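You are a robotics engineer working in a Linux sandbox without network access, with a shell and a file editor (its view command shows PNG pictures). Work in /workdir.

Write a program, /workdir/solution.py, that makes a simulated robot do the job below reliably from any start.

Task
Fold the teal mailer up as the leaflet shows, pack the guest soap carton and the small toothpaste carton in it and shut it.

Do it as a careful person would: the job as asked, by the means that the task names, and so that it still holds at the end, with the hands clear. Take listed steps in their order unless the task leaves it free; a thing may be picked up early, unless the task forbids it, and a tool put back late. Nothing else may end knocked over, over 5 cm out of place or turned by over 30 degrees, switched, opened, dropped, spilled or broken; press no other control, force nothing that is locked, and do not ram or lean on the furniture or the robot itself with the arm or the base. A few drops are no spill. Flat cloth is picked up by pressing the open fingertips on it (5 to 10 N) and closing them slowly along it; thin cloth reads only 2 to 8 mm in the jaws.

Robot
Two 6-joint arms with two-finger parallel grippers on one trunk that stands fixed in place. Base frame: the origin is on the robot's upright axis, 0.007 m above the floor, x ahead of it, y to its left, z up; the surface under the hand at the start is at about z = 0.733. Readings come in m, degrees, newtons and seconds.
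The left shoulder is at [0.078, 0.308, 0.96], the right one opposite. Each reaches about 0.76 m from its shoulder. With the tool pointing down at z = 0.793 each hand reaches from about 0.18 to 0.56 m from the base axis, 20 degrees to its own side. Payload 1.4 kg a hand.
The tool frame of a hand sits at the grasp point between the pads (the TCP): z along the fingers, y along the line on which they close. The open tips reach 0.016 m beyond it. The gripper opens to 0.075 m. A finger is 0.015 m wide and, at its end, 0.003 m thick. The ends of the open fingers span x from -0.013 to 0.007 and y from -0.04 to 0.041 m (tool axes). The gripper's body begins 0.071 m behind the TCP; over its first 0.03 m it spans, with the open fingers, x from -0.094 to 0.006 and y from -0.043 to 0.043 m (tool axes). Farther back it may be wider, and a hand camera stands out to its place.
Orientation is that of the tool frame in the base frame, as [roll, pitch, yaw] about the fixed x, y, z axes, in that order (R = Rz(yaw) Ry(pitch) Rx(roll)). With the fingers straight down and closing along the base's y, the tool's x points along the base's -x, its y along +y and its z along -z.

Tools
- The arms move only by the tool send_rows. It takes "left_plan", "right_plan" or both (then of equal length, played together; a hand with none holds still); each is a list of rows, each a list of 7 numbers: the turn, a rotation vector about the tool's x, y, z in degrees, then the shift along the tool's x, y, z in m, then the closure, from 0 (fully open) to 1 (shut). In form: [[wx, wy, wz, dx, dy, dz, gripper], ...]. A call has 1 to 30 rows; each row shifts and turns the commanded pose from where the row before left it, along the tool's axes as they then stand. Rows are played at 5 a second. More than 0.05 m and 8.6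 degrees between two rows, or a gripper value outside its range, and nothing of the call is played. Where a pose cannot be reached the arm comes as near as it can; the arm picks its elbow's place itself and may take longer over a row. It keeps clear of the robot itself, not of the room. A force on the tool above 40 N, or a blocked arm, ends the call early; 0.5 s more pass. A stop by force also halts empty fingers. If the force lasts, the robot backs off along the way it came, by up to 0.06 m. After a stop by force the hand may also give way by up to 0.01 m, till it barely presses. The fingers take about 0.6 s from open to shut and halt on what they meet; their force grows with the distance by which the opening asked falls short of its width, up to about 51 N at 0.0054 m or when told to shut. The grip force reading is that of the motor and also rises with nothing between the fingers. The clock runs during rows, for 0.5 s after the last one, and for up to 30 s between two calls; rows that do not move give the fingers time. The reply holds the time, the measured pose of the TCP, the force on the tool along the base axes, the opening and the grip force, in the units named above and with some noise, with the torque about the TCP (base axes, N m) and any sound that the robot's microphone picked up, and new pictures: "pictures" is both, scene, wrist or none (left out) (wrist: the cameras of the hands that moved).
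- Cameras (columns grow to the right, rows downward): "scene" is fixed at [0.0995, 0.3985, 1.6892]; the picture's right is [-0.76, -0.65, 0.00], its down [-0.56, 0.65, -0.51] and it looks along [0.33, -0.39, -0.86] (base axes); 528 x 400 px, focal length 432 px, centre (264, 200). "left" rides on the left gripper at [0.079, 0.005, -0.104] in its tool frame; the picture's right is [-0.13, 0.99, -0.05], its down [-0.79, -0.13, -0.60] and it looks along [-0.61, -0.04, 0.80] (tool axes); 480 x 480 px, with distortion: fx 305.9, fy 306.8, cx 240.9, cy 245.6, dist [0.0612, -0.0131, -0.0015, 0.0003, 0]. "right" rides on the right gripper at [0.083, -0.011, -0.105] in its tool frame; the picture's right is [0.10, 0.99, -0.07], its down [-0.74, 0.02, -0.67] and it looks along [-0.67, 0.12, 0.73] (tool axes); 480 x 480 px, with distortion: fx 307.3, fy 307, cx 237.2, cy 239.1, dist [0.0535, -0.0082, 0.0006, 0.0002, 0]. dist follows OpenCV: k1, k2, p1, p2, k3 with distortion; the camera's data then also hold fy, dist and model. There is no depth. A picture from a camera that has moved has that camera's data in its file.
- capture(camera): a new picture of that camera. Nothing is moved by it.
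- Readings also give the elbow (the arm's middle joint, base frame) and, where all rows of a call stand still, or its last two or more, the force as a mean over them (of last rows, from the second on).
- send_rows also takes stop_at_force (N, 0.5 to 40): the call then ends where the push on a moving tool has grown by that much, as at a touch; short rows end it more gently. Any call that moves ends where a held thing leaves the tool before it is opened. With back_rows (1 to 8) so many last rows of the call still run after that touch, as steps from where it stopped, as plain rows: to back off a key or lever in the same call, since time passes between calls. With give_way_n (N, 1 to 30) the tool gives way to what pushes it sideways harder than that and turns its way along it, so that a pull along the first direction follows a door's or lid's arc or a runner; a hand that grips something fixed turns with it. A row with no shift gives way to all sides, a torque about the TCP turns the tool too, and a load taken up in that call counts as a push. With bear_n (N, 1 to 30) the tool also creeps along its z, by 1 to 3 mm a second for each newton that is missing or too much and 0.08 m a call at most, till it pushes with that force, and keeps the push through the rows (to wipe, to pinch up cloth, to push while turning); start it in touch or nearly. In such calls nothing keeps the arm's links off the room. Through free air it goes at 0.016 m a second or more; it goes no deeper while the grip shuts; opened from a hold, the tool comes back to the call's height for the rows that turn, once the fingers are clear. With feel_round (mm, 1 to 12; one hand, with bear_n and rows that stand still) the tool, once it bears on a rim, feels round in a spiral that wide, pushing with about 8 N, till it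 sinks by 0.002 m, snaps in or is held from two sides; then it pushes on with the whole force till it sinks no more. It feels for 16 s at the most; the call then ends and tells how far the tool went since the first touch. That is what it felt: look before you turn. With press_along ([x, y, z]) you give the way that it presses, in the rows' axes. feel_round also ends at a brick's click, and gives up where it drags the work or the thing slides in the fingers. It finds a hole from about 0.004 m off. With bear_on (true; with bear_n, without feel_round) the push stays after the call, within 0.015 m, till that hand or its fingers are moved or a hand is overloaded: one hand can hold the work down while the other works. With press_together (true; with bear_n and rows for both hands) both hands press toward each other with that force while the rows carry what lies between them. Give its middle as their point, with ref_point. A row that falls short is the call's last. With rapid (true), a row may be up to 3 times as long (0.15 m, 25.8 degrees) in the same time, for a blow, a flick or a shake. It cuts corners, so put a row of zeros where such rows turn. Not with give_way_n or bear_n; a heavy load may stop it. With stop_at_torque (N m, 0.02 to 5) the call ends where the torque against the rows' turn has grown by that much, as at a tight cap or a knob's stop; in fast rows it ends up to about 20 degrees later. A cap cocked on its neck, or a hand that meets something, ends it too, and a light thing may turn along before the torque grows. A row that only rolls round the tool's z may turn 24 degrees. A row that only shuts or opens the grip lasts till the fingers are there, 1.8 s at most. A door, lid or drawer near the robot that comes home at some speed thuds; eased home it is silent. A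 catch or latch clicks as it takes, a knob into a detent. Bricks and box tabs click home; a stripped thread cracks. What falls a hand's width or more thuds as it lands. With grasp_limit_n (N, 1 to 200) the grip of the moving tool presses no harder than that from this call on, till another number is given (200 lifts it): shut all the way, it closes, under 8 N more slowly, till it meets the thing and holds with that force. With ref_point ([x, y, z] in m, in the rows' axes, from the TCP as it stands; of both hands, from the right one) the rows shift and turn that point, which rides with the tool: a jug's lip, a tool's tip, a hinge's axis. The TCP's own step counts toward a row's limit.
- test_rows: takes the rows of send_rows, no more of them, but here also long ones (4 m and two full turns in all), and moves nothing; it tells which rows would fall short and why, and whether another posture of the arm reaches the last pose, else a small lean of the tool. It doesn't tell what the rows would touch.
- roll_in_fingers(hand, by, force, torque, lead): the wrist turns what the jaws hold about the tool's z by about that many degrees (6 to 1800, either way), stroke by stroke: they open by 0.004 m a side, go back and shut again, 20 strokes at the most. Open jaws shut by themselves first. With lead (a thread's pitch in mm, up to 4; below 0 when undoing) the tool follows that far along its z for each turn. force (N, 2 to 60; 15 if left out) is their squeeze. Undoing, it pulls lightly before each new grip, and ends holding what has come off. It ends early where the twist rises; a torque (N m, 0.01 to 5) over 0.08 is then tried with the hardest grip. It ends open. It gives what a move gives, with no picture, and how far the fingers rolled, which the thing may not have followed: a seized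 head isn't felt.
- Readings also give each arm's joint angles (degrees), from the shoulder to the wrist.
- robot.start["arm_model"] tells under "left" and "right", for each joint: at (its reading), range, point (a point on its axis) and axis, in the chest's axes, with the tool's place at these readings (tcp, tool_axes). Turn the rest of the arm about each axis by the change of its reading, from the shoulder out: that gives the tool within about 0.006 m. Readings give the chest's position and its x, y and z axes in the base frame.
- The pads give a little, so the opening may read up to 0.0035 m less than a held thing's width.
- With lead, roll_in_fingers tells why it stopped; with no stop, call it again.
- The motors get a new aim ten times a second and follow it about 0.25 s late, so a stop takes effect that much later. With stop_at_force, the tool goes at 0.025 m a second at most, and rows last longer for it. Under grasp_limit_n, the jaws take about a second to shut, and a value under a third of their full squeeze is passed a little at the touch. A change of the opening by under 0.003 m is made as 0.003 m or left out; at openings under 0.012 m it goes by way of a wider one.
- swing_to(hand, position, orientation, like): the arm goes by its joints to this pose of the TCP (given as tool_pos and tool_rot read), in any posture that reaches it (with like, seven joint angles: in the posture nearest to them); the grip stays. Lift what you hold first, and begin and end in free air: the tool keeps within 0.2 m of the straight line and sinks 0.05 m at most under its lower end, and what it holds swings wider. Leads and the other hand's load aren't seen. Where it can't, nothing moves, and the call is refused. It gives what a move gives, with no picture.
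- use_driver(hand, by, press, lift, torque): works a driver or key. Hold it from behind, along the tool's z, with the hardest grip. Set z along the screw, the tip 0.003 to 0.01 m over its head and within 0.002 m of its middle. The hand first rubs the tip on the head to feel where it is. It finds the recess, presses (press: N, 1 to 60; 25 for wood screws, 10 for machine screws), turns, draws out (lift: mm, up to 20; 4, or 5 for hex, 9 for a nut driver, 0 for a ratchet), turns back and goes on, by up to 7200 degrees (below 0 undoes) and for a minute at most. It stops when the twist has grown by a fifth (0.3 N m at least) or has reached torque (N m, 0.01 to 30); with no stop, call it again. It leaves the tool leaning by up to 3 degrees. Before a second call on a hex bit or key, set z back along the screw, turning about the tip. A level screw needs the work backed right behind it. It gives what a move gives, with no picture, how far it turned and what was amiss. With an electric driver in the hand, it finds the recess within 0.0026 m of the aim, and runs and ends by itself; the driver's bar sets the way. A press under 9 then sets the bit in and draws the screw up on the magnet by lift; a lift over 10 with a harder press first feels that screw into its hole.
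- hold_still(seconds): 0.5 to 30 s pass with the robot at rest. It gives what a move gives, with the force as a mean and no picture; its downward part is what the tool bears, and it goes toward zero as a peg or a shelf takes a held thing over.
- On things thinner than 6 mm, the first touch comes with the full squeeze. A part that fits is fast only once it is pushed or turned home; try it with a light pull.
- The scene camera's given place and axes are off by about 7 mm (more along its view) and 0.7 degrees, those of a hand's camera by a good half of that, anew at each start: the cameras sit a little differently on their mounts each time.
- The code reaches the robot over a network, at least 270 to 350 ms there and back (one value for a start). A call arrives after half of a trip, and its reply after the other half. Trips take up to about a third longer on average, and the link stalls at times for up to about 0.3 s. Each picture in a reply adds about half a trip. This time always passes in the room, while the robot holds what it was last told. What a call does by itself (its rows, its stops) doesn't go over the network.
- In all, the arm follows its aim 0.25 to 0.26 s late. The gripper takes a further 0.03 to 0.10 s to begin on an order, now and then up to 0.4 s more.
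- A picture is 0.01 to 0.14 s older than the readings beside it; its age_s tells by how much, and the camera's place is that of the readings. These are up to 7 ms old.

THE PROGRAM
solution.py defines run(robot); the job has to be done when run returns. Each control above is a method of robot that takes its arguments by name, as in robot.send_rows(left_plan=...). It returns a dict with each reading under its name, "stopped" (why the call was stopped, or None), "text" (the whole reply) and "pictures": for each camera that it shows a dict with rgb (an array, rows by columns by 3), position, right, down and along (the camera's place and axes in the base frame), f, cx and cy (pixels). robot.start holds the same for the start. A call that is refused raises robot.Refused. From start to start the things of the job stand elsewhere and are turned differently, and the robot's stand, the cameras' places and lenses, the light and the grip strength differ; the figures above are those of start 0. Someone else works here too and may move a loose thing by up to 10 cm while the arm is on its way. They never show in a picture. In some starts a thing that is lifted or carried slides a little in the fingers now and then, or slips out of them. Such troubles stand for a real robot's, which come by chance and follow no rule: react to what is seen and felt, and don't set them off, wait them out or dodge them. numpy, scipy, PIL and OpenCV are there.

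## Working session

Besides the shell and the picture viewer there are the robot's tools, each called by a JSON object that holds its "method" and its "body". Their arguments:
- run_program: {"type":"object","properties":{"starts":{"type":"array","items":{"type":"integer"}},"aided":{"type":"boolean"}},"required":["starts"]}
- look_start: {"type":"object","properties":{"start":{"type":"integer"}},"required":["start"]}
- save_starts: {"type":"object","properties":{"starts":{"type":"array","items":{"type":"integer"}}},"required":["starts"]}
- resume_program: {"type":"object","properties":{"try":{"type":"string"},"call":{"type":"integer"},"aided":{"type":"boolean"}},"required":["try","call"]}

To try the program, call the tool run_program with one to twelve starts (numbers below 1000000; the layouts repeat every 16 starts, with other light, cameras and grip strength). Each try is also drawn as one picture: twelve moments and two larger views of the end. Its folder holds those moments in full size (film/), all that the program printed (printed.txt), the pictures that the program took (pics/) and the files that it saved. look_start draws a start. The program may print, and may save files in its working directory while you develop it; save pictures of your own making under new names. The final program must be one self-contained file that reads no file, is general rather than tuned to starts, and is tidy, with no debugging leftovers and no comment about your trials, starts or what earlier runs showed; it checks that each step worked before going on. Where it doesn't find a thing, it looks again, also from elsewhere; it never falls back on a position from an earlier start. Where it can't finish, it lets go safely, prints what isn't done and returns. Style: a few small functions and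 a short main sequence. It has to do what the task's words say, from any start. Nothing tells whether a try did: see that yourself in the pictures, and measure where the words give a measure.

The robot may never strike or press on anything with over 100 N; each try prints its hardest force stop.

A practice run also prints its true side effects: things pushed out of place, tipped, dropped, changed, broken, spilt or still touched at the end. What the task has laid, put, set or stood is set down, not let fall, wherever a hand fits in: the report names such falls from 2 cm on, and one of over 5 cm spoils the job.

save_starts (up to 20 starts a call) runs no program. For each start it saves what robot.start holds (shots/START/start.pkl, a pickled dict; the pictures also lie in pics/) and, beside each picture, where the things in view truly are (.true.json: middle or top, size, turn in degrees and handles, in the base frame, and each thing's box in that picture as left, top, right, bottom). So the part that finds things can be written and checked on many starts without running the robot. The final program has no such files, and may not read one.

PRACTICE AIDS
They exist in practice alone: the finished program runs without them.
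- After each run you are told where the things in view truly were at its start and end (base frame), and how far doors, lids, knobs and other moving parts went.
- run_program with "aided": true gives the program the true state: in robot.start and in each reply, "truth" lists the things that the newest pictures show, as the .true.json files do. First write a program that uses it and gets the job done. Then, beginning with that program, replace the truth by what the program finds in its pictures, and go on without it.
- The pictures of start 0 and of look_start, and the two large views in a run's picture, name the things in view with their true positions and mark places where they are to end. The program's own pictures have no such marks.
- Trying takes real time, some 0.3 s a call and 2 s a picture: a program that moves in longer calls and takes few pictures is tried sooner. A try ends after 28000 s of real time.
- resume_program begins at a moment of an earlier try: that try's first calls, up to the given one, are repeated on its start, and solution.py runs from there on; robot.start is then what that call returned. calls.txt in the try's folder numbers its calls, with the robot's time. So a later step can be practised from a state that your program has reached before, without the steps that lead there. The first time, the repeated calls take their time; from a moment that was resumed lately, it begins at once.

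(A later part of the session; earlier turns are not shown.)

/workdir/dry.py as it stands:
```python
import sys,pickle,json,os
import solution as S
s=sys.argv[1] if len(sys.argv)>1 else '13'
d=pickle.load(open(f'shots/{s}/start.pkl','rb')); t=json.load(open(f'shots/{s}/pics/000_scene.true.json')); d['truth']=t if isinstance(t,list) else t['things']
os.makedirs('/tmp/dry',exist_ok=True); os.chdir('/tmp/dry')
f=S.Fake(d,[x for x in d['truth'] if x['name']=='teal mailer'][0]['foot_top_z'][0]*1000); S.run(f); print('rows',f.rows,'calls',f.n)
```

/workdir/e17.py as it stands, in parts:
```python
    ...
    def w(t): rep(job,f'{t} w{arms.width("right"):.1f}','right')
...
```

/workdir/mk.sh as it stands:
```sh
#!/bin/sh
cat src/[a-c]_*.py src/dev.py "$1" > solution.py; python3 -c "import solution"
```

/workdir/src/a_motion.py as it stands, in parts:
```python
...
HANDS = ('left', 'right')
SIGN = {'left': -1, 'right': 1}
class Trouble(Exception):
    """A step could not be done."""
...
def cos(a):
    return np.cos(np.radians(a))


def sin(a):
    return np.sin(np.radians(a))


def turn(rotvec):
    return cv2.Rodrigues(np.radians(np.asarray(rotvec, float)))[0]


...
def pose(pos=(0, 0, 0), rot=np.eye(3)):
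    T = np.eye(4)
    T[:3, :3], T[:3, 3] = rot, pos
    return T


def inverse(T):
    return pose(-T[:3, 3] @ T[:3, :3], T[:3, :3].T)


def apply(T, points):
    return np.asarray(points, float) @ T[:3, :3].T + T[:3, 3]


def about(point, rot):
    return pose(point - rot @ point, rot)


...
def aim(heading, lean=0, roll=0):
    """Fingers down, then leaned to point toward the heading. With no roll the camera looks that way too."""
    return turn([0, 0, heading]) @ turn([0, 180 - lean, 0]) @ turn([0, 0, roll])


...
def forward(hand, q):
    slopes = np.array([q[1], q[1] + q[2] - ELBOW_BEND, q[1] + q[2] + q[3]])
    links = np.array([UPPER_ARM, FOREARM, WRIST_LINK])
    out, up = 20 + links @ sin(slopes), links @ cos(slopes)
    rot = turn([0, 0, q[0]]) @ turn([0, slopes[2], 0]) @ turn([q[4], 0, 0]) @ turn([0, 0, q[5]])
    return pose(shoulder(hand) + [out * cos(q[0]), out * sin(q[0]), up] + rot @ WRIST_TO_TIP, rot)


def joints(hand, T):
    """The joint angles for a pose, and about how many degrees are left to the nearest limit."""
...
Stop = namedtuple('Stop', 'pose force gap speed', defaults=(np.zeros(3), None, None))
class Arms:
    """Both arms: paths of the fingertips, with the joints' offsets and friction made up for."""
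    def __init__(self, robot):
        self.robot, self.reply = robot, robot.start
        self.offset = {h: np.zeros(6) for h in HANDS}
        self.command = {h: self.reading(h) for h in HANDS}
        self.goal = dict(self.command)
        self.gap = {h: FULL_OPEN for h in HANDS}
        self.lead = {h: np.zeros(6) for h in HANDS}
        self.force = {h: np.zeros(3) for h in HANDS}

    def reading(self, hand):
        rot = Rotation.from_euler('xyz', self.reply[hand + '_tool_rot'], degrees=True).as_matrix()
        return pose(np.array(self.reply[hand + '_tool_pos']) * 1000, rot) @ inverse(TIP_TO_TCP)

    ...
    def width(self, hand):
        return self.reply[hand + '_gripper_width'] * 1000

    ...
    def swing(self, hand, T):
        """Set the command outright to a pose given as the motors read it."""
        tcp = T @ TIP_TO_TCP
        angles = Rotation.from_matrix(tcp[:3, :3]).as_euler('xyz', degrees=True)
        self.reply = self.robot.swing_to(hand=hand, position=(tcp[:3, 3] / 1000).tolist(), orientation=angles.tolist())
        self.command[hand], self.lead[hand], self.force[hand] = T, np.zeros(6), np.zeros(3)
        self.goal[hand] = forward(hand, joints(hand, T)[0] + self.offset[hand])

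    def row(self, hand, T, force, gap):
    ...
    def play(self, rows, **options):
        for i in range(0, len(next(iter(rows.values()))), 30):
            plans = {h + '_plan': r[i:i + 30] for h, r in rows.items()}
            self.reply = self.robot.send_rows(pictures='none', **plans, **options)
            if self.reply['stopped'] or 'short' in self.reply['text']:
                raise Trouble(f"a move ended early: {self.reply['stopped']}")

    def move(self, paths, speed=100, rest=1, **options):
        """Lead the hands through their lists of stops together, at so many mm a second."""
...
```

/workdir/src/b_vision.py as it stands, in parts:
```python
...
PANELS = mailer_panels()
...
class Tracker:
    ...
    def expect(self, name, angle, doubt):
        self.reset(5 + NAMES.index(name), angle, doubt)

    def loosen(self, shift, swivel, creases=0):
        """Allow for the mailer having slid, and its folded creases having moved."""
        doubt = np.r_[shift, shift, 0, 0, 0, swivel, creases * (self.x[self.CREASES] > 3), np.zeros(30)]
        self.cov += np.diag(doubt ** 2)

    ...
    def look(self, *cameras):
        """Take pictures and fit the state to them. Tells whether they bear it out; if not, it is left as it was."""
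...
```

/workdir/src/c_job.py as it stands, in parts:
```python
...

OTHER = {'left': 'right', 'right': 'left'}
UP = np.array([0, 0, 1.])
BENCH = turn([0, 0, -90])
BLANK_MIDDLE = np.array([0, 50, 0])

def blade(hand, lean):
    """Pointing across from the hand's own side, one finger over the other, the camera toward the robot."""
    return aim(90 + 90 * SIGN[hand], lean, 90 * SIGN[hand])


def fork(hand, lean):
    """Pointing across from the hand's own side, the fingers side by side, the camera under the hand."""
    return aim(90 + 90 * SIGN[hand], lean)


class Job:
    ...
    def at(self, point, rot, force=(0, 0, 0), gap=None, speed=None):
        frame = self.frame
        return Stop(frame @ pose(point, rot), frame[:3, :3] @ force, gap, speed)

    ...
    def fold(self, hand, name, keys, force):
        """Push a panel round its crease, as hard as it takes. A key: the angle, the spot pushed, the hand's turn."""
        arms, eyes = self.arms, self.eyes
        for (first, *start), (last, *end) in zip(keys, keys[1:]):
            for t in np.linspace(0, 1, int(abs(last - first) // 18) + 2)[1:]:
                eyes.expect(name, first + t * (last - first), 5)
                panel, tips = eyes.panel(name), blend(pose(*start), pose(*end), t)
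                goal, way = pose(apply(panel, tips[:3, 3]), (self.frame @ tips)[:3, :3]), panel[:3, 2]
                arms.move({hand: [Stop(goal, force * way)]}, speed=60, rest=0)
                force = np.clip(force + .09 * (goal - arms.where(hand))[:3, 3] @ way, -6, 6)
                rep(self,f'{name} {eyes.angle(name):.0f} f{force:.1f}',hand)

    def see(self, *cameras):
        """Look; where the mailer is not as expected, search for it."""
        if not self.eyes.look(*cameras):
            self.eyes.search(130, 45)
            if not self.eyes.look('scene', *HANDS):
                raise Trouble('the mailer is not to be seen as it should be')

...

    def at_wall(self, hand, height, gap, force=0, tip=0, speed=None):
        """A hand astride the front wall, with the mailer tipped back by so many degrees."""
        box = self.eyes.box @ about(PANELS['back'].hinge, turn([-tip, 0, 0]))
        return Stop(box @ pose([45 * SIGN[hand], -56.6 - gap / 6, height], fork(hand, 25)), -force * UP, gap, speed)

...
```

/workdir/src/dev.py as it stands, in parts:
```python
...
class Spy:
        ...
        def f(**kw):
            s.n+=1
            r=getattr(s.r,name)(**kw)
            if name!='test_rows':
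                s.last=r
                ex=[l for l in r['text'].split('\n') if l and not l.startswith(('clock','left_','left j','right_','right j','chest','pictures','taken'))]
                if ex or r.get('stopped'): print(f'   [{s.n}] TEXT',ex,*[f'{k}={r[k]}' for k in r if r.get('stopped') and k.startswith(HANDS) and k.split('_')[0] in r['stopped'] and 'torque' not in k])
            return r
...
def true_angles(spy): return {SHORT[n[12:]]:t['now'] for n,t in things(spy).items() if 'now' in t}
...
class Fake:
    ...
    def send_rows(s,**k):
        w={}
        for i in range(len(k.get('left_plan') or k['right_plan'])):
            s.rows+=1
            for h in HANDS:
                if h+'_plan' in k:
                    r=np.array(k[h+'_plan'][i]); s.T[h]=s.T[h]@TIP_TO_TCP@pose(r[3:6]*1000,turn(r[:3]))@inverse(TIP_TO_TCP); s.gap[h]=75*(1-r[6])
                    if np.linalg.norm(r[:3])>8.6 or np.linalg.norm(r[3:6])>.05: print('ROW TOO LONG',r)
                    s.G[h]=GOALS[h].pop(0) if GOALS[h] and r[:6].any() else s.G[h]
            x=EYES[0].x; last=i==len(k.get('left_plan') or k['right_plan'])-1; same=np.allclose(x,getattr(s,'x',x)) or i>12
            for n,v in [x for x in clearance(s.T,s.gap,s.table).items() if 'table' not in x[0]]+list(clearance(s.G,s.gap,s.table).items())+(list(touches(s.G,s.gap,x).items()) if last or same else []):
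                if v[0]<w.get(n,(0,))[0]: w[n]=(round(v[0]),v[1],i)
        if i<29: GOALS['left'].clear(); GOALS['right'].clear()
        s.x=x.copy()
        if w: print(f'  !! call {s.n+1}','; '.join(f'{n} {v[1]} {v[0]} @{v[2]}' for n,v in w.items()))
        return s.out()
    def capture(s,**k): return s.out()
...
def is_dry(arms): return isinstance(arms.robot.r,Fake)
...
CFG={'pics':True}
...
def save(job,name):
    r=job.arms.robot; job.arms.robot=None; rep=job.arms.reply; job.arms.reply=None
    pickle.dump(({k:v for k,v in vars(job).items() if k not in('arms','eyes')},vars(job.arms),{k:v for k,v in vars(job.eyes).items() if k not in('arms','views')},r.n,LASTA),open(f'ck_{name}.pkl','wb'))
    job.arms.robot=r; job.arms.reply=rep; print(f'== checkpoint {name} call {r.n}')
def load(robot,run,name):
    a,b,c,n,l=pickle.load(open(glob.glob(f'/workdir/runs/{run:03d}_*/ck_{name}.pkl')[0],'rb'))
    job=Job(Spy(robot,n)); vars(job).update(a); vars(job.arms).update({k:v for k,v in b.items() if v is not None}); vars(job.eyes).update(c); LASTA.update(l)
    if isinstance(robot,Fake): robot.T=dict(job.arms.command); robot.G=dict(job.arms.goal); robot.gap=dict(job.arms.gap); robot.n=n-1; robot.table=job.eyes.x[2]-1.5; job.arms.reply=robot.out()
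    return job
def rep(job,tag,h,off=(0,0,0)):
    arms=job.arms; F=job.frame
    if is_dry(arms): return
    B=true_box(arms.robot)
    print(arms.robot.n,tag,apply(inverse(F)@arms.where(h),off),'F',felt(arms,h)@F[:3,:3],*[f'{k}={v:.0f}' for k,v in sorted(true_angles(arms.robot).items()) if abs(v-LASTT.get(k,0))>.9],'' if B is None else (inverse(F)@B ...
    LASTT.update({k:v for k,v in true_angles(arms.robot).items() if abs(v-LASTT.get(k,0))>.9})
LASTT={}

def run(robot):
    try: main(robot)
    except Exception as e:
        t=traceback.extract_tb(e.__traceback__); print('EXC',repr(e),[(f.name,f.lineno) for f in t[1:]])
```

{"method": "resume_program", "body": {"try": "046_start12", "call": 237, "aided": true}}

```text
start 12: the program ran to its end; ended at 458 s after 11 calls; force stops 0; side effects: gift box left front ear is still touched; gift box left back ear is still touched; picture: runs/047_start12/film.png
truly, at the start (base frame, m): teal mailer middle [0.437, -0.099, 0.737], turned -102.0 degrees; guest soap carton middle [0.53, 0.239, 0.745], turned 87.0 degrees; teal mailer inside top [0.441, -0.099, 0.738], turned -102.0 degrees; small toothpaste carton middle [0.558, -0.36, 0.745], turned -51.0 degrees; teal mailer right inner wall middle [0.397, -0.289, 0.737], turned to 0.0 degrees (shut 90.0, open 0.0); teal mailer right wall top middle [0.404, -0.255, 0.737], turned to 0.0 degrees (shut 90.0, open 0.0); teal mailer right outer wall middle [0.411, -0.221, 0.737], turned to -0.0 degrees (shut 90.0, open 0.0); teal mailer right front ear middle [0.328, -0.193, 0.737], turned to -0.0 degrees (shut 90.0, open 0.0); teal mailer left inner wall middle [0.477, 0.091, 0.737], turned to 0.0 degrees (shut 90.0, open 0.0)
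truly, at the end (base frame, m): teal mailer middle [0.44, -0.001, 0.737], turned -88.0 degrees; guest soap carton middle [0.485, 0.289, 0.745], turned 27.0 degrees; small toothpaste carton middle [0.558, -0.36, 0.745], turned -51.0 degrees; teal mailer left back ear middle [0.468, 0.089, 0.767], turned to 90.0 degrees (shut 90.0, open 0.0); teal mailer left front ear middle [0.405, 0.088, 0.768], turned to 89.6 degrees (shut 90.0, open 0.0); teal mailer right wall top middle [0.443, -0.091, 0.801], turned to 80.0 degrees (shut 90.0, open 0.0); teal mailer left outer wall middle [0.437, 0.124, 0.737], turned to 0.4 degrees (shut 90.0, open 0.0); teal mailer right lid wing middle [0.499, -0.105, 0.855], turned to -1.4 degrees (shut 90.0, open 0.0); teal mailer right inner wall middle [0.443, -0.088, 0.77], turned to 99.2 degrees (shut 90.0, open 0.0); teal mailer right outer wall middle [0.443, -0.095, 0.769], turned to 89.6 degrees (shut 90.0, open 0.0); teal mailer left wall top middle [0.436, 0.158, 0.738], turned to 0.0 degrees (shut 90.0, open 0.0); teal mailer right front ear middle [0.41, -0.092, 0.768], turned to 89.6 degrees (shut 90.0, open 0.0); teal mailer left lid wing middle [0.493, 0.105, 0.855], turned to -0.8 degrees (shut 90.0, open 0.0); teal mailer back wall middle [0.496, 0.0, 0.769], turned to 91.2 degrees (shut 90.0, open 0.0); teal mailer left inner wall middle [0.435, 0.193, 0.738], turned to -0.0 degrees (shut 90.0, open 0.0); teal mailer front wall middle [0.383, -0.003, 0.768], turned to 88.0 degrees (shut 90.0, open 0.0)
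truly, parts that move: teal mailer right inner wall turns from 90 (shut) to 0 (open) degrees: 0 at the start, 0 to 109.2 on the way, 99.2 at the end; teal mailer right wall top turns from 90 (shut) to 0 (open) degrees: 0 at the start, 0 to 80 on the way, 80 at the end; teal mailer right outer wall turns from 90 (shut) to 0 (open) degrees: -0 at the start, -0 to 90.1 on the way, 89.6 at the end; teal mailer right front ear turns from 90 (shut) to 0 (open) degrees: -0 at the start, -0 to 90.9 on the way, 89.6 at the end; teal mailer left inner wall turns from 90 (shut) to 0 (open) degrees: 0 at the start, 0 to 0 on the way, -0 at the end; teal mailer left back ear turns from 90 (shut) to 0 (open) degrees: 90.3 at the start, 90 to 90.4 on the way, 90 at the end; teal mailer left front ear turns from 90 (shut) to 0 (open) degrees: 89.9 at the start, 89.6 to 90 on the way, 89.6 at the end; teal mailer left outer wall turns from 90 (shut) to 0 (open) degrees: 0.5 at the start, 0.4 to 0.5 on the way, 0.4 at the end
[238] look r102/118 [433   8 -87] err[-8  9  0] outerR=90/90 topR=74/74 innerR=105/105 fearL=84/90
241 3 w0.0 [86.3 -4.8 67.2] F [-4.   0.8 -5.5] back=91 bearL=90 fearL=90 fearR=90 front=87 innerR=105 outerR=90 topR=74 wingR=-4 [10  7  0]
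242 8 w0.0 [86.2 -5.  65.3] F [ -3.6   0.4 -10.5] innerR=102 topR=77 [10  7  0]
   [243] TEXT ['heard: click, click']
243 14 w0.0 [86.5 -5.2 63.4] F [ -3.9   0.4 -16.8] innerR=99 topR=80 [10  7  0]
244 20 w0.0 [86.8 -6.2 60.9] F [ -3.8   0.4 -22.7] front=88 [10  7  0]
245 26 w0.0 [ 87.3 -10.5  55.1] F [ -3.3  -0.1 -28.2] [10  7  0]
.252, -0.2711, 1.1581]
right joints allow a turn about the tool's z of: [110.0, -130.0]
chest position: [-0.0004, 0.0001, 0.9598]
chest axes: [[1.0, 0.0, 0.0005], [0.0, 1.0, 0.0], [-0.0005, 0.0, 1.0]] ['stopped', 'text', 'clock', 'chest position', 'chest axes', 'truth', 'pictures']
248 off w0.0 [ 89.6  -6.3 100.8] F [ 0.2 -0.5 -0.5] wingR=-1 [10  7  0]
== checkpoint pressed call 248
{'centre': [0.443, -0.088, 0.77], 'handles': [[0.443, -0.087, 0.747]], 'moves': 'turns', 'axis': [-1.0, -0.03, 0.0], 'pivot': [0.443, -0.088, 0.801], 'now': 99.2, 'shut_open': [90.0, 0.0]}
{'centre': [0.443, -0.091, 0.801], 'moves': 'turns', 'axis': [-1.0, -0.03, 0.0], 'pivot': [0.443, -0.095, 0.8], 'now': 80.0, 'shut_open': [90.0, 0.0]}
{'centre': [0.41, -0.092, 0.768], 'handles': [[0.43, -0.092, 0.765]], 'moves': 'turns', 'axis': [-0.03, 0.0, 1.0], 'pivot': [0.385, -0.093, 0.769], 'now': 89.6, 'shut_open': [90.0, 0.0]}
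```

```bash
cd /workdir
python3 - <<'E'
s=open('src/a_motion.py').read()
s=s.replace("""        self.robot, self.reply = robot, robot.start
""","""        self.robot, self.reply, self.clicks = robot, robot.start, 0
""")
s=s.replace("""            if self.reply['stopped'] or 'short' in self.reply['text']:
                raise Trouble(f"a move ended early: {self.reply['stopped']}")
""","""            self.clicks += self.reply['text'].count('click')
            if self.reply['stopped'] or 'short' in self.reply['text']:
                for hand in rows:
                    self.begin_at(hand, self.reading(hand))
                raise Trouble(f"a move ended early: {self.reply['stopped']}")
""")
s=s.replace("""        self.command[hand], self.lead[hand], self.force[hand] = T, np.zeros(6), np.zeros(3)
        self.goal[hand] = forward(hand, joints(hand, T)[0] + self.offset[hand])
""","""        self.begin_at(hand, T)

    def begin_at(self, hand, T):
        self.command[hand], self.lead[hand], self.force[hand] = T, np.zeros(6), np.zeros(3)
        self.goal[hand] = forward(hand, joints(hand, T)[0] + self.offset[hand])
""")
open('src/a_motion.py','w').write(s)
s=open('src/c_job.py').read()
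s=s.replace("OTHER = {'left': 'right', 'right': 'left'}\n","OTHER = {'left': 'right', 'right': 'left'}\nSIDE = {'left': '-', 'right': '+'}\n")
s=s.replace("def blade(hand, lean):","def blade(hand, lean, tilt=0):").replace("return aim(90 + 90 * SIGN[hand], lean, 90 * SIGN[hand])","return turn([tilt, 0, 0]) @ aim(90 + 90 * SIGN[hand], lean, 90 * SIGN[hand])")
s=s.replace("def fork(hand, lean):","def fork(hand, lean, tilt=0):").replace("return aim(90 + 90 * SIGN[hand], lean)\n","return turn([tilt, 0, 0]) @ aim(90 + 90 * SIGN[hand], lean)\n")
s=s.replace("                rep(self,f'{name} {eyes.angle(name):.0f} f{force:.1f}',hand)\n","")
s=s[:s.index("    def at_wall(")]+'''    def at_front(self, hand, height, gap, force=0):
        """A hand astride the front wall."""
        return self.at([42 * SIGN[hand], -56.6 - gap / 8, height], fork(hand, 25), -force * UP, gap)

    def hold_front(self, hand):
        self.arms.move({hand: [self.at_front(hand, 100, 50)]}, speed=150, rest=2)
        self.see(hand)
        self.arms.move({hand: [self.at_front(hand, 20, 50), self.at_front(hand, 20, 0)]}, rest=6, grasp_limit_n=30)
        self.arms.move({hand: [self.at_front(hand, 19, 0, 10)]})

    def let_go(self, hand):
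        """Open the jaws round a wall and draw them up off it."""
        T = self.arms.goal[hand]
        self.arms.move({hand: [Stop(T), Stop(pose(2 * UP) @ T, gap=36)]}, rest=2, grasp_limit_n=200)
        self.arms.move({hand: [Stop(pose(40 * UP) @ T @ pose(-40 * UP))]})

    def fold_ear(self, hand, wall):
        """Push an ear in, far enough for it to spring back to a right angle."""
        arms, eyes, s, name = self.arms, self.eyes, SIGN[hand], f'{wall} ear{SIDE[hand]}'
        way, low, first, last = {'back': (1, 90, fork(hand, 55, 15), fork(hand, 50, 15)),
                                 'front': (-1, 76, fork(hand, 42, 22), fork(hand, 45))}[wall]
        start, end = np.array([131 * s, low * way, -4]), np.array([128 * s, 90 * way, -4])
        panel = inverse(self.frame) @ eyes.panel(name)
        arms.move({hand: [self.at(apply(panel, start + [out * s, 0, -behind]) + height * UP, first, gap=0)
                          for out, behind, height in ((35, 0, 50), (28, 18, 8), (0, 14, 0))]}, speed=120)
        self.fold(hand, name, [(eyes.angle(name), start, first), (60, start, first), (110, end, last), (160, end, last)], 1)
        arms.robot.hold_still(seconds=2)
        arms.move({hand: [self.at([70 * s, 10 * way, 45], last), self.at([130 * s, 0, 75], last),
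                          self.at([170 * s, 0, 90], fork(hand, 30), gap=60)]}, rest=2)
        eyes.expect(name, 88, 8)
        eyes.loosen(1, 1, 3)
        eyes.look(*HANDS)

    def at_side(self, hand, gap, back=90, away=0, tip=0, force=0):
        """A hand astride its side's back ear, with the back wall at an angle and the mailer tipped to that side."""
        s = SIGN[hand]
        box = self.eyes.box @ about(PANELS['outer' + SIDE[hand]].hinge, turn([0, tip * s, 0]))
        ear = about(PANELS['back'].hinge, turn([back - 90, 0, 0])) @ pose([89.7 * s, 20, 24], blade(hand, 0, 33))
        return Stop(box @ ear @ pose(-away * UP), -force * UP, gap)

    def hold_side(self, hand):
        """Take hold of the back ear, and set the back wall upright by it."""
        arms, eyes = self.arms, self.eyes
        arms.move({hand: [self.at_side(hand, 50, max(eyes.angle('back'), 80), 75)]}, speed=150, rest=2)
        eyes.loosen(3, 1.5, 3)
        self.see(*HANDS)
        back = eyes.angle('back')
        arms.move({hand: [self.at_side(hand, 50, back, 40), self.at_side(hand, 50, back), self.at_side(hand, 0, back)]},
                  speed=60, rest=5)
        arms.move({hand: [self.at_side(hand, 0, back + t * (90 - back), force=10 * t) for t in (.25, .5, .75, 1)]}, speed=40)
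        eyes.expect('back', 90, 2)

    def raise_side(self, hand):
        """While the other hand tips the mailer, get a finger under the side wall, and stand it up."""
        arms, s, holder = self.arms, SIGN[hand], OTHER[hand]

        def finger(x, z, speed=None):
            return self.at([x * s, -15, z], blade(hand, 50), gap=0, speed=speed)

        arms.move({hand: [finger(200, 110), finger(255, 50)]}, speed=150, rest=2)
        self.eyes.loosen(3, 1.5, 2)
        self.see(hand)
        arms.move({holder: [self.at_side(holder, 0, force=2), self.at_side(holder, 0, tip=7, force=2)]}, rest=2)
        arms.move({hand: [finger(240, 2, 60), finger(212, 2, 50)]})
        arms.move({holder: [self.at_side(holder, 0, force=10)], hand: [finger(206, 22)]}, speed=30)
        self.fold(hand, 'outer' + SIDE[hand], [(0, [206 * s, -15, 20], blade(hand, 50)),
                                               (88, [200 * s, -10, 18], blade(hand, 45, 18))], .7)

    def roll_side(self, hand):
        """Roll the side wall over the ears with one finger, the other backing it; then draw the tabs into the slots."""
        s, path = SIGN[hand], []
        for angle, lean, gap in (30, 35, 0), (50, 25, 20), (70, 15, 50), (90, 8, 70), (110, 2, 60), (130, 0, 42), (165, 0, 20):
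            rot, way = blade(hand, lean, 28), np.array([-cos(angle) * s, 0, -sin(angle)])
            spot = np.array([(90 - 45 * sin(angle)) * s, -8, 65 + 45 * cos(angle)]) - 3 * way
            path.append(self.at(spot - rot[:, 1] * s * gap / 2, rot, way * [angle < 95, 1, 1], gap))
        self.arms.move({hand: path}, speed=40)
        self.arms.move({hand: [self.at([89.7 * s, -8, 26], rot, gap=0)]}, rest=7, grasp_limit_n=16)
        self.arms.move({hand: [self.at([89.7 * s, -8, 14], rot, -20 * UP)]}, speed=10, rest=3)
        self.let_go(hand)
        for name, angle in ('outer', 90), ('top', 78), ('inner', 101):
            self.eyes.expect(name + SIDE[hand], angle, 1)

    def press_tabs(self, hand):
        """Press on top of the side wall till both tabs have clicked."""
        arms = self.arms

        def stop(height, force=0):
            return self.at([78 * SIGN[hand], -12, height], blade(hand, 58, 26), -force * UP, 0)

        arms.move({hand: [stop(95), stop(72)]})
        for force in 8, 14, 20, 26, 32:
            arms.move({hand: [stop(63, force)]}, speed=30, rest=3)
            if arms.clicks >= 2:
                break
        arms.move({hand: [stop(66), stop(100)]})
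'''
open('src/c_job.py','w').write(s)
s=open('src/dev.py').read()
s=s.replace("LASTT={}\n","""LASTT={}
JOB=[None]; _jinit=Job.__init__; _move=Arms.move
def _jnoted(self,robot): _jinit(self,robot); JOB[0]=self
Job.__init__=_jnoted
import sys
def _dev_move(self,paths,**k):
    _move(self,paths,**k); f=sys._getframe(1).f_code.co_name
    if f in CFG.get('rep',()):
        h=list(paths)[-1]
        if f in CFG.get('shoot',()): [self.robot.capture(camera=c) for c in HANDS]
        rep(JOB[0],f'{f[:7]} {h[0]} w{self.width(h):.0f}',h)
Arms.move=_dev_move
""")
open('src/dev.py','w').write(s)
E
cat > e18.py <<'E'
def main(robot):
    job=load(robot,33,'turned'); arms=job.arms; eyes=job.eyes
    CFG['rep']=('hold_side','raise_side','roll_side','press_tabs'); CFG['shoot']=('raise_side',)
    arms.move({h:[Stop(arms.goal[h])] for h in HANDS},grasp_limit_n=200); eyes.loosen(2,1,6)
    for hand in 'right','left':
        job.hold_front(OTHER[hand]); eyes.loosen(3,2,3); job.see(hand)
        for wall in 'back','front': job.fold_ear(hand,wall)
        if hand=='right': job.let_go('left'); arms.move({'left':[job.at([-170,0,90],fork('left',30),gap=60)]})
    save(job,'ears')
    for hand in 'right','left':
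        job.hold_side(OTHER[hand]); job.let_go(hand); save(job,'held'+hand); arms.clicks=0
        job.raise_side(hand); job.roll_side(hand); eyes.loosen(4,2,1); assert eyes.look(hand); job.press_tabs(hand); save(job,hand)
        assert arms.clicks>=2 or is_dry(arms)
E
./mk.sh e18.py && python3 dry.py 12
```

```text
  !! call 108 l fing/front  -3 @5
  !! call 109 l fing/front  -3 @0
  !! call 110 l fing/front  -3 @0
  !! call 111 l fing/front  -3 @2
  !! call 112 l fing/front  -3 @0
  !! call 113 l fing/front  -3 @0
  !! call 114 l fing/front  -3 @0
  !! call 115 l fing/front  -3 @0
  !! call 116 l fing/front  -3 @0
  !! call 117 l fing/front  -3 @0
  !! call 118 l fing/front  -3 @0
  !! call 119 l fing/front  -3 @0
  !! call 120 l fing/front  -3 @0
  !! call 122 l fing/front  -3 @0
  !! call 123 l fing/front  -3 @11
  !! call 124 l fing/front  -3 @2
  !! call 125 l fing/front  -3 @1
  !! call 126 l fing/front  -3 @1
  !! call 127 l fing/front  -3 @1
  !! call 128 l fing/front  -3 @1
  !! call 129 l fing/front  -3 @1
  !! call 130 l fing/front  -3 @1
  !! call 131 l fing/front  -3 @0
  !! call 132 l fing/front  -3 @0
  !! call 133 l fing/front  -3 @0
  !! call 135 l fing/front  -3 @0
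  !! call 140 r fing/front  -3 @5
  !! call 141 r fing/front  -3 @0
  !! call 142 r fing/front  -3 @0
  !! call 143 r fing/front  -3 @2
  !! call 144 r fing/front  -3 @0
  !! call 145 r fing/front  -3 @0
  !! call 146 r fing/front  -3 @0
  !! call 147 r fing/front  -3 @0
  !! call 148 r fing/front  -3 @0
  !! call 149 r fing/front  -3 @0
  !! call 150 r fing/front  -3 @0
  !! call 151 r fing/front  -3 @0
  !! call 152 r fing/front  -3 @0
  !! call 154 r fing/front  -3 @0
  !! call 155 r fing/front  -3 @11
  !! call 156 r fing/front  -3 @2
  !! call 157 r fing/front  -3 @1
  !! call 158 r fing/front  -3 @1
  !! call 159 r fing/front  -3 @1
  !! call 160 r fing/front  -3 @1
  !! call 161 r fing/front  -3 @1
  !! call 162 r fing/front  -3 @2
  !! call 163 r fing/front  -3 @0
  !! call 164 r fing/front  -3 @0
  !! call 165 r fing/front  -3 @0
  !! call 167 r fing/front  -3 @0
== checkpoint ears call 167
  !! call 168 r fing/front  -3 @13
  !! call 169 r fing/front  -3 @0
  !! call 170 r fing/front  -3 @0; l fing/back ear-  -2 @6; arms motor-motor -1 @7
  !! call 171 arms motor-motor -1 @0
== checkpoint heldright call 172
  !! call 188 r fing/inner+  -2 @2
  !! call 189 r fing/inner+  -4 @2
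  !! call 190 r fing/inner+  -6 @5; r body/inner+  -15 @19; arms motor-motor -3 @16
  !! call 191 r fing/front ear+  -1 @7; r fing/outer+  -5 @7; r fing/top+  -6 @0; r fing/inner+  -8 @0; r body/inner+  -15 @0
  !! call 192 r fing/front ear+  -2 @2; r fing/outer+  -5 @9; r fing/top+  -6 @0; r fing/inner+  -8 @0; r body/inner+  -15 @1; r cyl/inner+  -5 @9
  !! call 193 r fing/front ear+  -2 @0; r fing/outer+  -5 @6; r fing/top+  -6 @0; r fing/inner+  -7 @6; r body/inner+  -15 @0; r cyl/inner+  -5 @6
  !! call 194 r body/inner+  -15 @0
== checkpoint right call 201
  !! call 203 r fing/outer+  -3 @12; r fing/top+  -3 @7; r fing/inner+  -3 @12
  !! call 204 r fing/outer+  -3 @4; r fing/top+  -3 @0; r fing/inner+  -3 @4
  !! call 205 r fing/outer+  -3 @6; r fing/top+  -3 @0; r fing/inner+  -3 @6
  !! call 206 r fing/outer+  -3 @4; r fing/top+  -3 @0; r fing/inner+  -3 @4
== checkpoint heldleft call 206
  !! call 207 r fing/outer+  -3 @19; r fing/top+  -3 @0; r fing/inner+  -3 @19
  !! call 210 r fing/outer+  -4 @6; r fing/top+  -7 @3; r fing/inner+  -6 @3
  !! call 213 r fing/outer+  -4 @8; r fing/top+  -6 @8; r fing/inner+  -3 @8
  !! call 216 r fing/outer+  -3 @5; r fing/top+  -6 @1; r fing/inner+  -6 @2
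  !! call 219 r fing/outer+  -3 @2; r fing/top+  -3 @2; r fing/inner+  -3 @2
  !! call 220 r fing/outer+  -3 @2; r fing/top+  -3 @2; r fing/inner+  -3 @2
  !! call 221 r fing/outer+  -3 @2; r fing/top+  -3 @2; r fing/inner+  -3 @2
  !! call 222 l fing/inner-  -2 @2; r fing/outer+  -3 @2; r fing/top+  -3 @2; r fing/inner+  -3 @2
  !! call 223 l fing/inner-  -4 @2; r fing/outer+  -3 @2; r fing/top+  -3 @2; r fing/inner+  -3 @2
  !! call 224 l fing/inner-  -6 @5; r fing/outer+  -3 @20; r fing/top+  -3 @0; r fing/inner+  -3 @20; l body/inner-  -15 @19; arms motor-motor -3 @16
  !! call 225 l fing/outer-  -5 @7; l fing/top-  -6 @0; l fing/inner-  -8 @0; l fing/front ear-  -1 @7; l body/inner-  -15 @0; r fing/outer+  -3 @7; r fing/top+  -3 @0; r fing/inner+  -3 @7
  !! call 226 l fing/outer-  -5 @9; l fing/top-  -6 @0; l fing/inner-  -8 @0; l fing/front ear-  -2 @2; l body/inner-  -15 @1; r fing/outer+  -3 @9; r fing/top+  -3 @0; r fing/inner+  -3 @9; l cyl/inner-  -5 @9
  !! call 227 l fing/outer-  -5 @6; l fing/top-  -6 @0; l fing/inner-  -7 @6; l fing/front ear-  -2 @0; l body/inner-  -15 @0; l cyl/inner-  -5 @6; r fing/outer+  -3 @9; r fing/top+  -3 @0; r fing/inner+  -3 @9
  !! call 228 l body/inner-  -15 @0; r fing/outer+  -3 @4; r fing/top+  -3 @0; r fing/inner+  -3 @4
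  !! call 229 r fing/outer+  -3 @17; r fing/top+  -3 @13; r fing/inner+  -3 @17
  !! call 230 r fing/outer+  -3 @5; r fing/top+  -3 @0; r fing/inner+  -3 @5
  !! call 231 r fing/outer+  -3 @5; r fing/top+  -3 @0; r fing/inner+  -3 @5
  !! call 232 r fing/outer+  -3 @5; r fing/top+  -3 @0; r fing/inner+  -3 @5
  !! call 233 r fing/outer+  -3 @5; r fing/top+  -3 @0; r fing/inner+  -3 @5
  !! call 234 r fing/outer+  -3 @5; r fing/top+  -3 @0; r fing/inner+  -3 @5
  !! call 235 r fing/outer+  -3 @13; r fing/top+  -3 @0; r fing/inner+  -3 @13
== checkpoint left call 235
rows 709 calls 235
```

```bash
cd /workdir && python3 - <<'E'
s=open('src/dev.py').read()
s=s.replace("""        if w: print(f'  !! call {s.n+1}','; '.join(f'{n} {v[1]} {v[0]} @{v[2]}' for n,v in w.items()))
""","""        old=getattr(s,'old',{}); new={n:v for n,v in w.items() if n not in old or s.n-old[n][1]>3 or v[0]<old[n][0]-5}
        s.old={**old,**{n:(v[0] if n in new else old[n][0],s.n) for n,v in w.items()}}
        if new: print(f'  !! call {s.n+1} {sys._getframe(5).f_code.co_name}','; '.join(f'{n} {v[1]} {v[0]} @{v[2]}' for n,v in new.items()))
""")
open('src/dev.py','w').write(s)
E
./mk.sh e18.py && python3 dry.py 12 | wc -l
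```

```text
18
```

{"method": "resume_program", "body": {"try": "033_start12", "call": 105, "aided": true}}

```text
start 12: the program ran to its end; ended at 418 s after 112 calls; force stops 0; side effects: gift box left back ear is still touched; gift box left front ear is still touched; gift box lid is still touched; picture: runs/048_start12/film.png
truly, at the start (base frame, m): teal mailer middle [0.437, -0.099, 0.737], turned -102.0 degrees; guest soap carton middle [0.53, 0.239, 0.745], turned 87.0 degrees; teal mailer inside top [0.441, -0.099, 0.738], turned -102.0 degrees; small toothpaste carton middle [0.558, -0.36, 0.745], turned -51.0 degrees; teal mailer right inner wall middle [0.397, -0.289, 0.737], turned to 0.0 degrees (shut 90.0, open 0.0); teal mailer right wall top middle [0.404, -0.255, 0.737], turned to 0.0 degrees (shut 90.0, open 0.0); teal mailer right outer wall middle [0.411, -0.221, 0.737], turned to -0.0 degrees (shut 90.0, open 0.0); teal mailer right front ear middle [0.328, -0.193, 0.737], turned to -0.0 degrees (shut 90.0, open 0.0); teal mailer left inner wall middle [0.477, 0.091, 0.737], turned to 0.0 degrees (shut 90.0, open 0.0)
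truly, at the end (base frame, m): teal mailer middle [0.428, -0.007, 0.737], turned -94.0 degrees; guest soap carton middle [0.486, 0.286, 0.745], turned 27.0 degrees; teal mailer inside top [0.432, -0.008, 0.738], turned -94.0 degrees; small toothpaste carton middle [0.558, -0.36, 0.745], turned -51.0 degrees; teal mailer left back ear middle [0.467, 0.079, 0.768], turned to 92.7 degrees (shut 90.0, open 0.0); teal mailer left front ear middle [0.402, 0.086, 0.768], turned to 88.0 degrees (shut 90.0, open 0.0); teal mailer right inner wall middle [0.419, -0.112, 0.81], turned to 38.2 degrees (shut 90.0, open 0.0); teal mailer left outer wall middle [0.437, 0.117, 0.737], turned to 0.6 degrees (shut 90.0, open 0.0); teal mailer right wall top middle [0.417, -0.139, 0.789], turned to 56.1 degrees (shut 90.0, open 0.0); teal mailer right lid wing middle [0.483, -0.117, 0.855], turned to -0.7 degrees (shut 90.0, open 0.0); teal mailer left wall top middle [0.44, 0.152, 0.738], turned to 0.0 degrees (shut 90.0, open 0.0); teal mailer right front ear middle [0.388, -0.093, 0.768], turned to 92.7 degrees (shut 90.0, open 0.0); teal mailer right outer wall middle [0.419, -0.12, 0.762], turned to 50.9 degrees (shut 90.0, open 0.0); teal mailer back wall middle [0.485, -0.012, 0.769], turned to 87.7 degrees (shut 90.0, open 0.0); teal mailer left lid wing middle [0.5, 0.093, 0.855], turned to -1.1 degrees (shut 90.0, open 0.0); teal mailer front wall middle [0.37, -0.003, 0.768], turned to 88.0 degrees (shut 90.0, open 0.0)
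truly, parts that move: teal mailer right inner wall turns from 90 (shut) to 0 (open) degrees: 0 at the start, 0 to 64.9 on the way, 38.2 at the end; teal mailer right wall top turns from 90 (shut) to 0 (open) degrees: 0 at the start, 0 to 97.5 on the way, 56.1 at the end; teal mailer right outer wall turns from 90 (shut) to 0 (open) degrees: -0 at the start, -0 to 90.4 on the way, 50.9 at the end; teal mailer right front ear turns from 90 (shut) to 0 (open) degrees: -0 at the start, -11.2 to 163.8 on the way, 92.7 at the end; teal mailer left inner wall turns from 90 (shut) to 0 (open) degrees: 0 at the start, 0 to 0 on the way, -0 at the end; teal mailer left front ear turns from 90 (shut) to 0 (open) degrees: -11.2 at the start, -11.2 to 163.5 on the way, 88 at the end; teal mailer left wall top turns from 90 (shut) to 0 (open) degrees: 0 at the start, 0 to 0 on the way, 0 at the end; teal mailer left outer wall turns from 90 (shut) to 0 (open) degrees: 0.1 at the start, 0 to 6 on the way, 0.6 at the end
[108] look l99/105 [428   0 -89] err[-8 11  1] back=66/67
[111] look r131/145 [429   0 -90] err[-3 11  1] front=91/92
[126] look l33/37 r146/170 [427   1 -89] err[-5 12  1] back=59/59 bearR=91/89
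[141] look l31/37 r140/169 [427   2 -89] err[-6 13  1] fearR=86/93
[146] look r78/105 [426   1 -89] err[-7 12  1] fearR=92/93
[149] look l90/102 [424  -1 -89] err[-6 10  0] 
[164] look l92/125 r46/48 [423  -3 -90] err[-7  9  0] bearL=90/94
[179] look l93/133 r45/50 [423  -2 -90] err[-8  9  0] fearL=88/89 bearL=90/94
== checkpoint ears call 179
180 hold_si l w51 [-88.6  -9.   97.9] F [-0.3  0.   0.9] back=60 bearL=94 bearR=89 fearL=89 fearR=93 front=91 wingL=-1 [9 8 0]
[182] look l83/102 r38/49 [424  -1 -90] err[-7 10  1] bearL=90/94
183 hold_si l w2 [-92.5  35.2  37.8] F [-0.5 -0.3  3. ] back=57 bearL=90 [10  7 -1]
184 hold_si l w2 [-90.6  12.9  21.3] F [  0.6   0.8 -10.2] back=87 [10  7 -1]
== checkpoint heldright call 186
189 raise_s r w0 [256.2 -13.2  46.7] F [-0.3 -0.2  0. ] [10  7 -1]
[190] look r155/169 [424   0 -90] err[-6 11  1] back=86/88 bearR=88/nan
193 raise_s l w2 [-95.7  14.9  23.9] F [ 1.1  1.6 -4. ] bearL=89 fearL=88 front=88 outerL=6 [11  7  9]
196 raise_s r w0 [211.5 -15.1   1.2] F [ 0.3 -0.1  0.2] [11  8  9]
199 raise_s r w0 [204.1 -17.   19.2] F [1.2 0.1 1.1] innerR=6 outerL=1 outerR=12 topR=6 [11  8  0]
205 roll_si r w19 [80.8 -4.7 36.6] F [-1.   4.  -9.3] bearL=92 bearR=90 innerR=63 outerR=90 topR=97 [ 8  4 -1]
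206 roll_si r w19 [82.2 -4.2 37.6] F [ 0.2  2.2 -5.2] fearR=90 outerR=89 [ 8  4 -1]
207 roll_si r w19 [ 84.  -10.7  24.5] F [ -0.3   3.8 -26.8] topR=98 [ 8  4 -1]
[210] look r79/116 [423   5 -93] err[-5 12  1] outerR=90/54 topR=78/59 innerR=101/40 bearL=95/93
211 press_t r w0 [ 78.6 -15.8  68.5] F [ 0.1 -0.  -0.5] bearR=89 fearR=89 innerR=46 outerR=55 topR=70 [12  6 -1]
212 press_t r w0 [ 77.6 -16.9  64.9] F [ -1.5   0.8 -10.9] bearR=91 fearR=91 innerR=52 topR=65 [12  6 -1]
213 press_t r w0 [ 78.6 -17.2  63.1] F [ -1.9   0.6 -17.2] bearR=93 fearR=94 innerR=58 outerR=57 topR=60 [12  6 -1]
214 press_t r w0 [ 78.2 -21.   59.8] F [ -0.6   0.2 -22.3] topR=59 [12  6 -1]
215 press_t r w0 [ 79.3 -22.6  55.2] F [ -0.3  -0.3 -27.8] innerR=61 topR=56 [12  6 -1]
216 press_t r w0 [ 80.7 -22.7  53.8] F [ -0.8  -0.5 -33.8] bearR=95 fearR=94 innerR=65 topR=53 [12  6 -1]
217 press_t r w0 [ 76.4  -9.7 104.7] F [-1.4  0.8 -2.4] bearR=89 fearR=93 innerR=38 outerR=51 topR=56 [12  6 -1]
== checkpoint right call 217
EXC AssertionError() [('main', 924)]
```

```bash
cd /workdir
python3 - <<'E'
s=open('src/c_job.py').read()
a=s.index("        s, path = SIGN[hand], []"); b=s.index("        self.let_go(hand)\n        for name, angle")
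s=s[:a]+'''        arms, s = self.arms, SIGN[hand]
        for x, z, lean, gap in ((68, 107, 35, 0), (54, 98, 25, 20), (44, 84, 15, 50), (38, 68, 8, 72), (40, 49, 2, 66),
                                (47, 32, 0, 54), (59, 18, 0, 39), (68, 12, 0, 28)):
            rot = blade(hand, lean, 28)
            arms.move({hand: [self.at([x * s, -8, z] - rot[:, 1] * s * gap / 2, rot, -UP, gap)]}, speed=40)
        arms.move({hand: [self.at([88 * s, -8, 14], rot, gap=0)]}, speed=15, rest=7, grasp_limit_n=14)
        arms.move({hand: [self.at([89 * s, -8, 4], rot, -20 * UP)]}, speed=10, rest=3)
'''+s[b:]
open('src/c_job.py','w').write(s)
E
cat > e19.py <<'E'
def main(robot):
    job=load(robot,48,'heldright'); arms=job.arms; eyes=job.eyes
    CFG['rep']=('hold_side','roll_side','press_tabs')
    for hand in 'right','left':
        if hand=='left': job.hold_side(OTHER[hand]); job.let_go(hand); save(job,'held'+hand)
        arms.clicks=0
        job.raise_side(hand); arms.robot.capture(camera=hand); save(job,'raised'+hand); job.roll_side(hand); eyes.loosen(4,2,1); assert eyes.look(hand)
        assert is_dry(arms) or true_angles(arms.robot)['outer'+hand[0].upper()]>85
        job.press_tabs(hand); save(job,hand)
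        assert arms.clicks>=2 or is_dry(arms)
E
./mk.sh e19.py && python3 dry.py 12 | grep -v "fing/"
```

```text
== checkpoint raisedright call 196
  !! call 201 roll_side r body/inner+  -6 @2
  !! call 202 roll_side r body/inner+  -15 @2; arms motor-motor -5 @2
== checkpoint right call 215
== checkpoint heldleft call 220
== checkpoint raisedleft call 230
  !! call 235 roll_side l body/inner-  -6 @2
  !! call 236 roll_side l body/inner-  -15 @2; arms motor-motor -5 @2
== checkpoint left call 249
rows 420 calls 249
```

{"method": "resume_program", "body": {"try": "048_start12", "call": 186, "aided": true}}

```text
start 12: the program ran to its end; ended at 471 s after 56 calls; force stops 1, the hardest at 40 N; side effects: gift box is still touched; gift box right side is still touched; gift box right inner is still touched; gift box left side is still touched; gift box left inner is still touched; picture: runs/049_start12/film.png
truly, at the start (base frame, m): teal mailer middle [0.437, -0.099, 0.737], turned -102.0 degrees; guest soap carton middle [0.53, 0.239, 0.745], turned 87.0 degrees; teal mailer inside top [0.441, -0.099, 0.738], turned -102.0 degrees; small toothpaste carton middle [0.558, -0.36, 0.745], turned -51.0 degrees; teal mailer right inner wall middle [0.397, -0.289, 0.737], turned to 0.0 degrees (shut 90.0, open 0.0); teal mailer right wall top middle [0.404, -0.255, 0.737], turned to 0.0 degrees (shut 90.0, open 0.0); teal mailer right outer wall middle [0.411, -0.221, 0.737], turned to -0.0 degrees (shut 90.0, open 0.0); teal mailer right front ear middle [0.328, -0.193, 0.737], turned to -0.0 degrees (shut 90.0, open 0.0); teal mailer left inner wall middle [0.477, 0.091, 0.737], turned to 0.0 degrees (shut 90.0, open 0.0)
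truly, at the end (base frame, m): teal mailer middle [0.429, -0.009, 0.737], turned -94.0 degrees; guest soap carton middle [0.487, 0.284, 0.745], turned 27.0 degrees; teal mailer inside top [0.433, -0.009, 0.738], turned -94.0 degrees; small toothpaste carton middle [0.558, -0.36, 0.745], turned -51.0 degrees; teal mailer right inner wall middle [0.424, -0.095, 0.77], turned to 98.8 degrees (shut 90.0, open 0.0); teal mailer right outer wall middle [0.424, -0.102, 0.769], turned to 90.3 degrees (shut 90.0, open 0.0); teal mailer left outer wall middle [0.435, 0.084, 0.769], turned to 90.0 degrees (shut 90.0, open 0.0); teal mailer left front ear middle [0.403, 0.083, 0.768], turned to 89.5 degrees (shut 90.0, open 0.0); teal mailer left inner wall middle [0.435, 0.078, 0.77], turned to 100.3 degrees (shut 90.0, open 0.0); teal mailer right back ear middle [0.456, -0.101, 0.768], turned to 89.9 degrees (shut 90.0, open 0.0); teal mailer right wall top middle [0.424, -0.098, 0.8], turned to 81.6 degrees (shut 90.0, open 0.0); teal mailer right front ear middle [0.391, -0.097, 0.768], turned to 89.9 degrees (shut 90.0, open 0.0); teal mailer left wall top middle [0.435, 0.081, 0.801], turned to 80.1 degrees (shut 90.0, open 0.0); teal mailer left back ear middle [0.468, 0.079, 0.768], turned to 89.5 degrees (shut 90.0, open 0.0); teal mailer right lid wing middle [0.486, -0.118, 0.855], turned to -1.4 degrees (shut 90.0, open 0.0); teal mailer front wall middle [0.372, -0.005, 0.768], turned to 88.0 degrees (shut 90.0, open 0.0)
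truly, parts that move: teal mailer right inner wall turns from 90 (shut) to 0 (open) degrees: 0 at the start, 0 to 100.1 on the way, 98.8 at the end; teal mailer right wall top turns from 90 (shut) to 0 (open) degrees: 0 at the start, 0 to 99 on the way, 81.6 at the end; teal mailer right outer wall turns from 90 (shut) to 0 (open) degrees: -0 at the start, -0 to 90.4 on the way, 90.3 at the end; teal mailer right front ear turns from 90 (shut) to 0 (open) degrees: -0 at the start, -11.2 to 163.8 on the way, 89.9 at the end; teal mailer left inner wall turns from 90 (shut) to 0 (open) degrees: 0 at the start, 0 to 100.3 on the way, 100.3 at the end; teal mailer left front ear turns from 90 (shut) to 0 (open) degrees: -11.2 at the start, -11.2 to 163.5 on the way, 89.5 at the end; teal mailer left wall top turns from 90 (shut) to 0 (open) degrees: 0 at the start, 0 to 99.1 on the way, 80.1 at the end; teal mailer left outer wall turns from 90 (shut) to 0 (open) degrees: 0.1 at the start, 0 to 90.4 on the way, 90 at the end
   4.1] F [  1.1   0.4 -19.3] innerR=74 [ 7  5 -1]
[210] look r94/101 [423   3 -92] err[-6 10  1] outerR=90/90 topR=78/80 innerR=101/99 bearL=92/92
   [211] TEXT ['heard: click, click']
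211 press_t r w0 [ 80.1 -14.9  68.3] F [-0.7  0.3  0.2] innerR=99 topR=80 [10  6 -1]
212 press_t r w0 [ 80.  -16.9  62.4] F [-2.4  1.3 -9.7] outerR=90 [10  6 -1]
213 press_t r w0 [ 77.9 -10.  105.6] F [-2.1  1.  -2.2] [10  6 -1]
== checkpoint right call 213
214 hold_si r w50 [ 87.7 -16.6  89.4] F [ 0.2 -0.4  0.3] [10  6 -1]
[216] look l44/51 r96/107 [423   5 -92] err[-6 13  1] 
217 hold_si r w9 [93.1 17.7 23.9] F [-0.2  0.2  0.6] topR=81 wingR=-2 [12  7 -1]
218 hold_si r w9 [90.8 15.7 22.9] F [ -0.    0.8 -10.5] [12  7 -1]
== checkpoint heldleft call 220
[222] look l123/145 [421   4 -92] err[-8 11  1] 
== checkpoint raisedleft call 231
232 roll_si l w0 [-71.3 -15.3 103.8] F [ 1.1  1.1 -1.5] fearL=90 innerL=12 outerL=90 topL=23 [12  9 -1]
233 roll_si l w20 [-65.2 -13.2  89.4] F [-0.3  0.3  0. ] topL=46 [12  9 -1]
234 roll_si l w50 [-64.5 -11.7  77.2] F [-1.   0.5 -0.4] topL=65 [12  9 -1]
235 roll_si l w71 [-68.6 -11.4  61.7] F [-1.6 -0.4  1.3] innerL=11 outerL=88 topL=85 [12  9 -1]
236 roll_si l w66 [-66.8 -11.2  49.4] F [-0.7  0.6 -1.4] innerL=24 outerL=86 topL=90 [12  9 -1]
237 roll_si l w54 [-65.5  -8.9  31.9] F [-1.1  0.3 -0.8] innerL=31 outerL=89 topL=98 [12  9 -1]
238 roll_si l w40 [-74.7  -6.1  18.5] F [-0.7 -0.2 -0.5] bearL=90 innerL=50 [13  9 -1]
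239 roll_si l w28 [-79.   -6.1  16.8] F [ 0.7  2.  -5. ] innerL=60 [13  9 -1]
240 roll_si l w24 [-81.5  -5.   18.8] F [-0.9  0.3 -0.9] innerL=72 topL=91 [13  9 -1]
241 roll_si l w25 [-82.6 -12.3   5.8] F [  0.7   1.8 -21.7] innerL=73 topL=90 [13  9 -1]
   [242] TEXT ['heard: click, click', 'stops so far: 1, the hardest at 40 N', 'stopped in row 2 (left hand): the force on the tool passed its limit at 40 N (the readings are from after the stop); the commanded pose is now the measured one'] left_tool_pos=[0.4145, 0.072, 0.7616] left_tool_rot=[-175.0, 29.0, 176.4] left_force=[-2.2, 1.0, 5.8] left_gripper_width=0.0084 left_finger_force=55.5 left_joint angles=[33.9, 34.8, 0.0, 115.7, 1.7, 99.7, 26.6] left_elbow=[0.2021, 0.2049, 1.1768]
EXC Trouble('a move ended early: stopped in row 2 (left hand): the force on the tool passed its limit at 40 N (the readings are from after the stop); the commanded pose is now the measured one') [('main', 917), ('roll_side', 719), ('let_go', 655), ('_dev_move', 900), ('move', 188), ('play', 174)]
```

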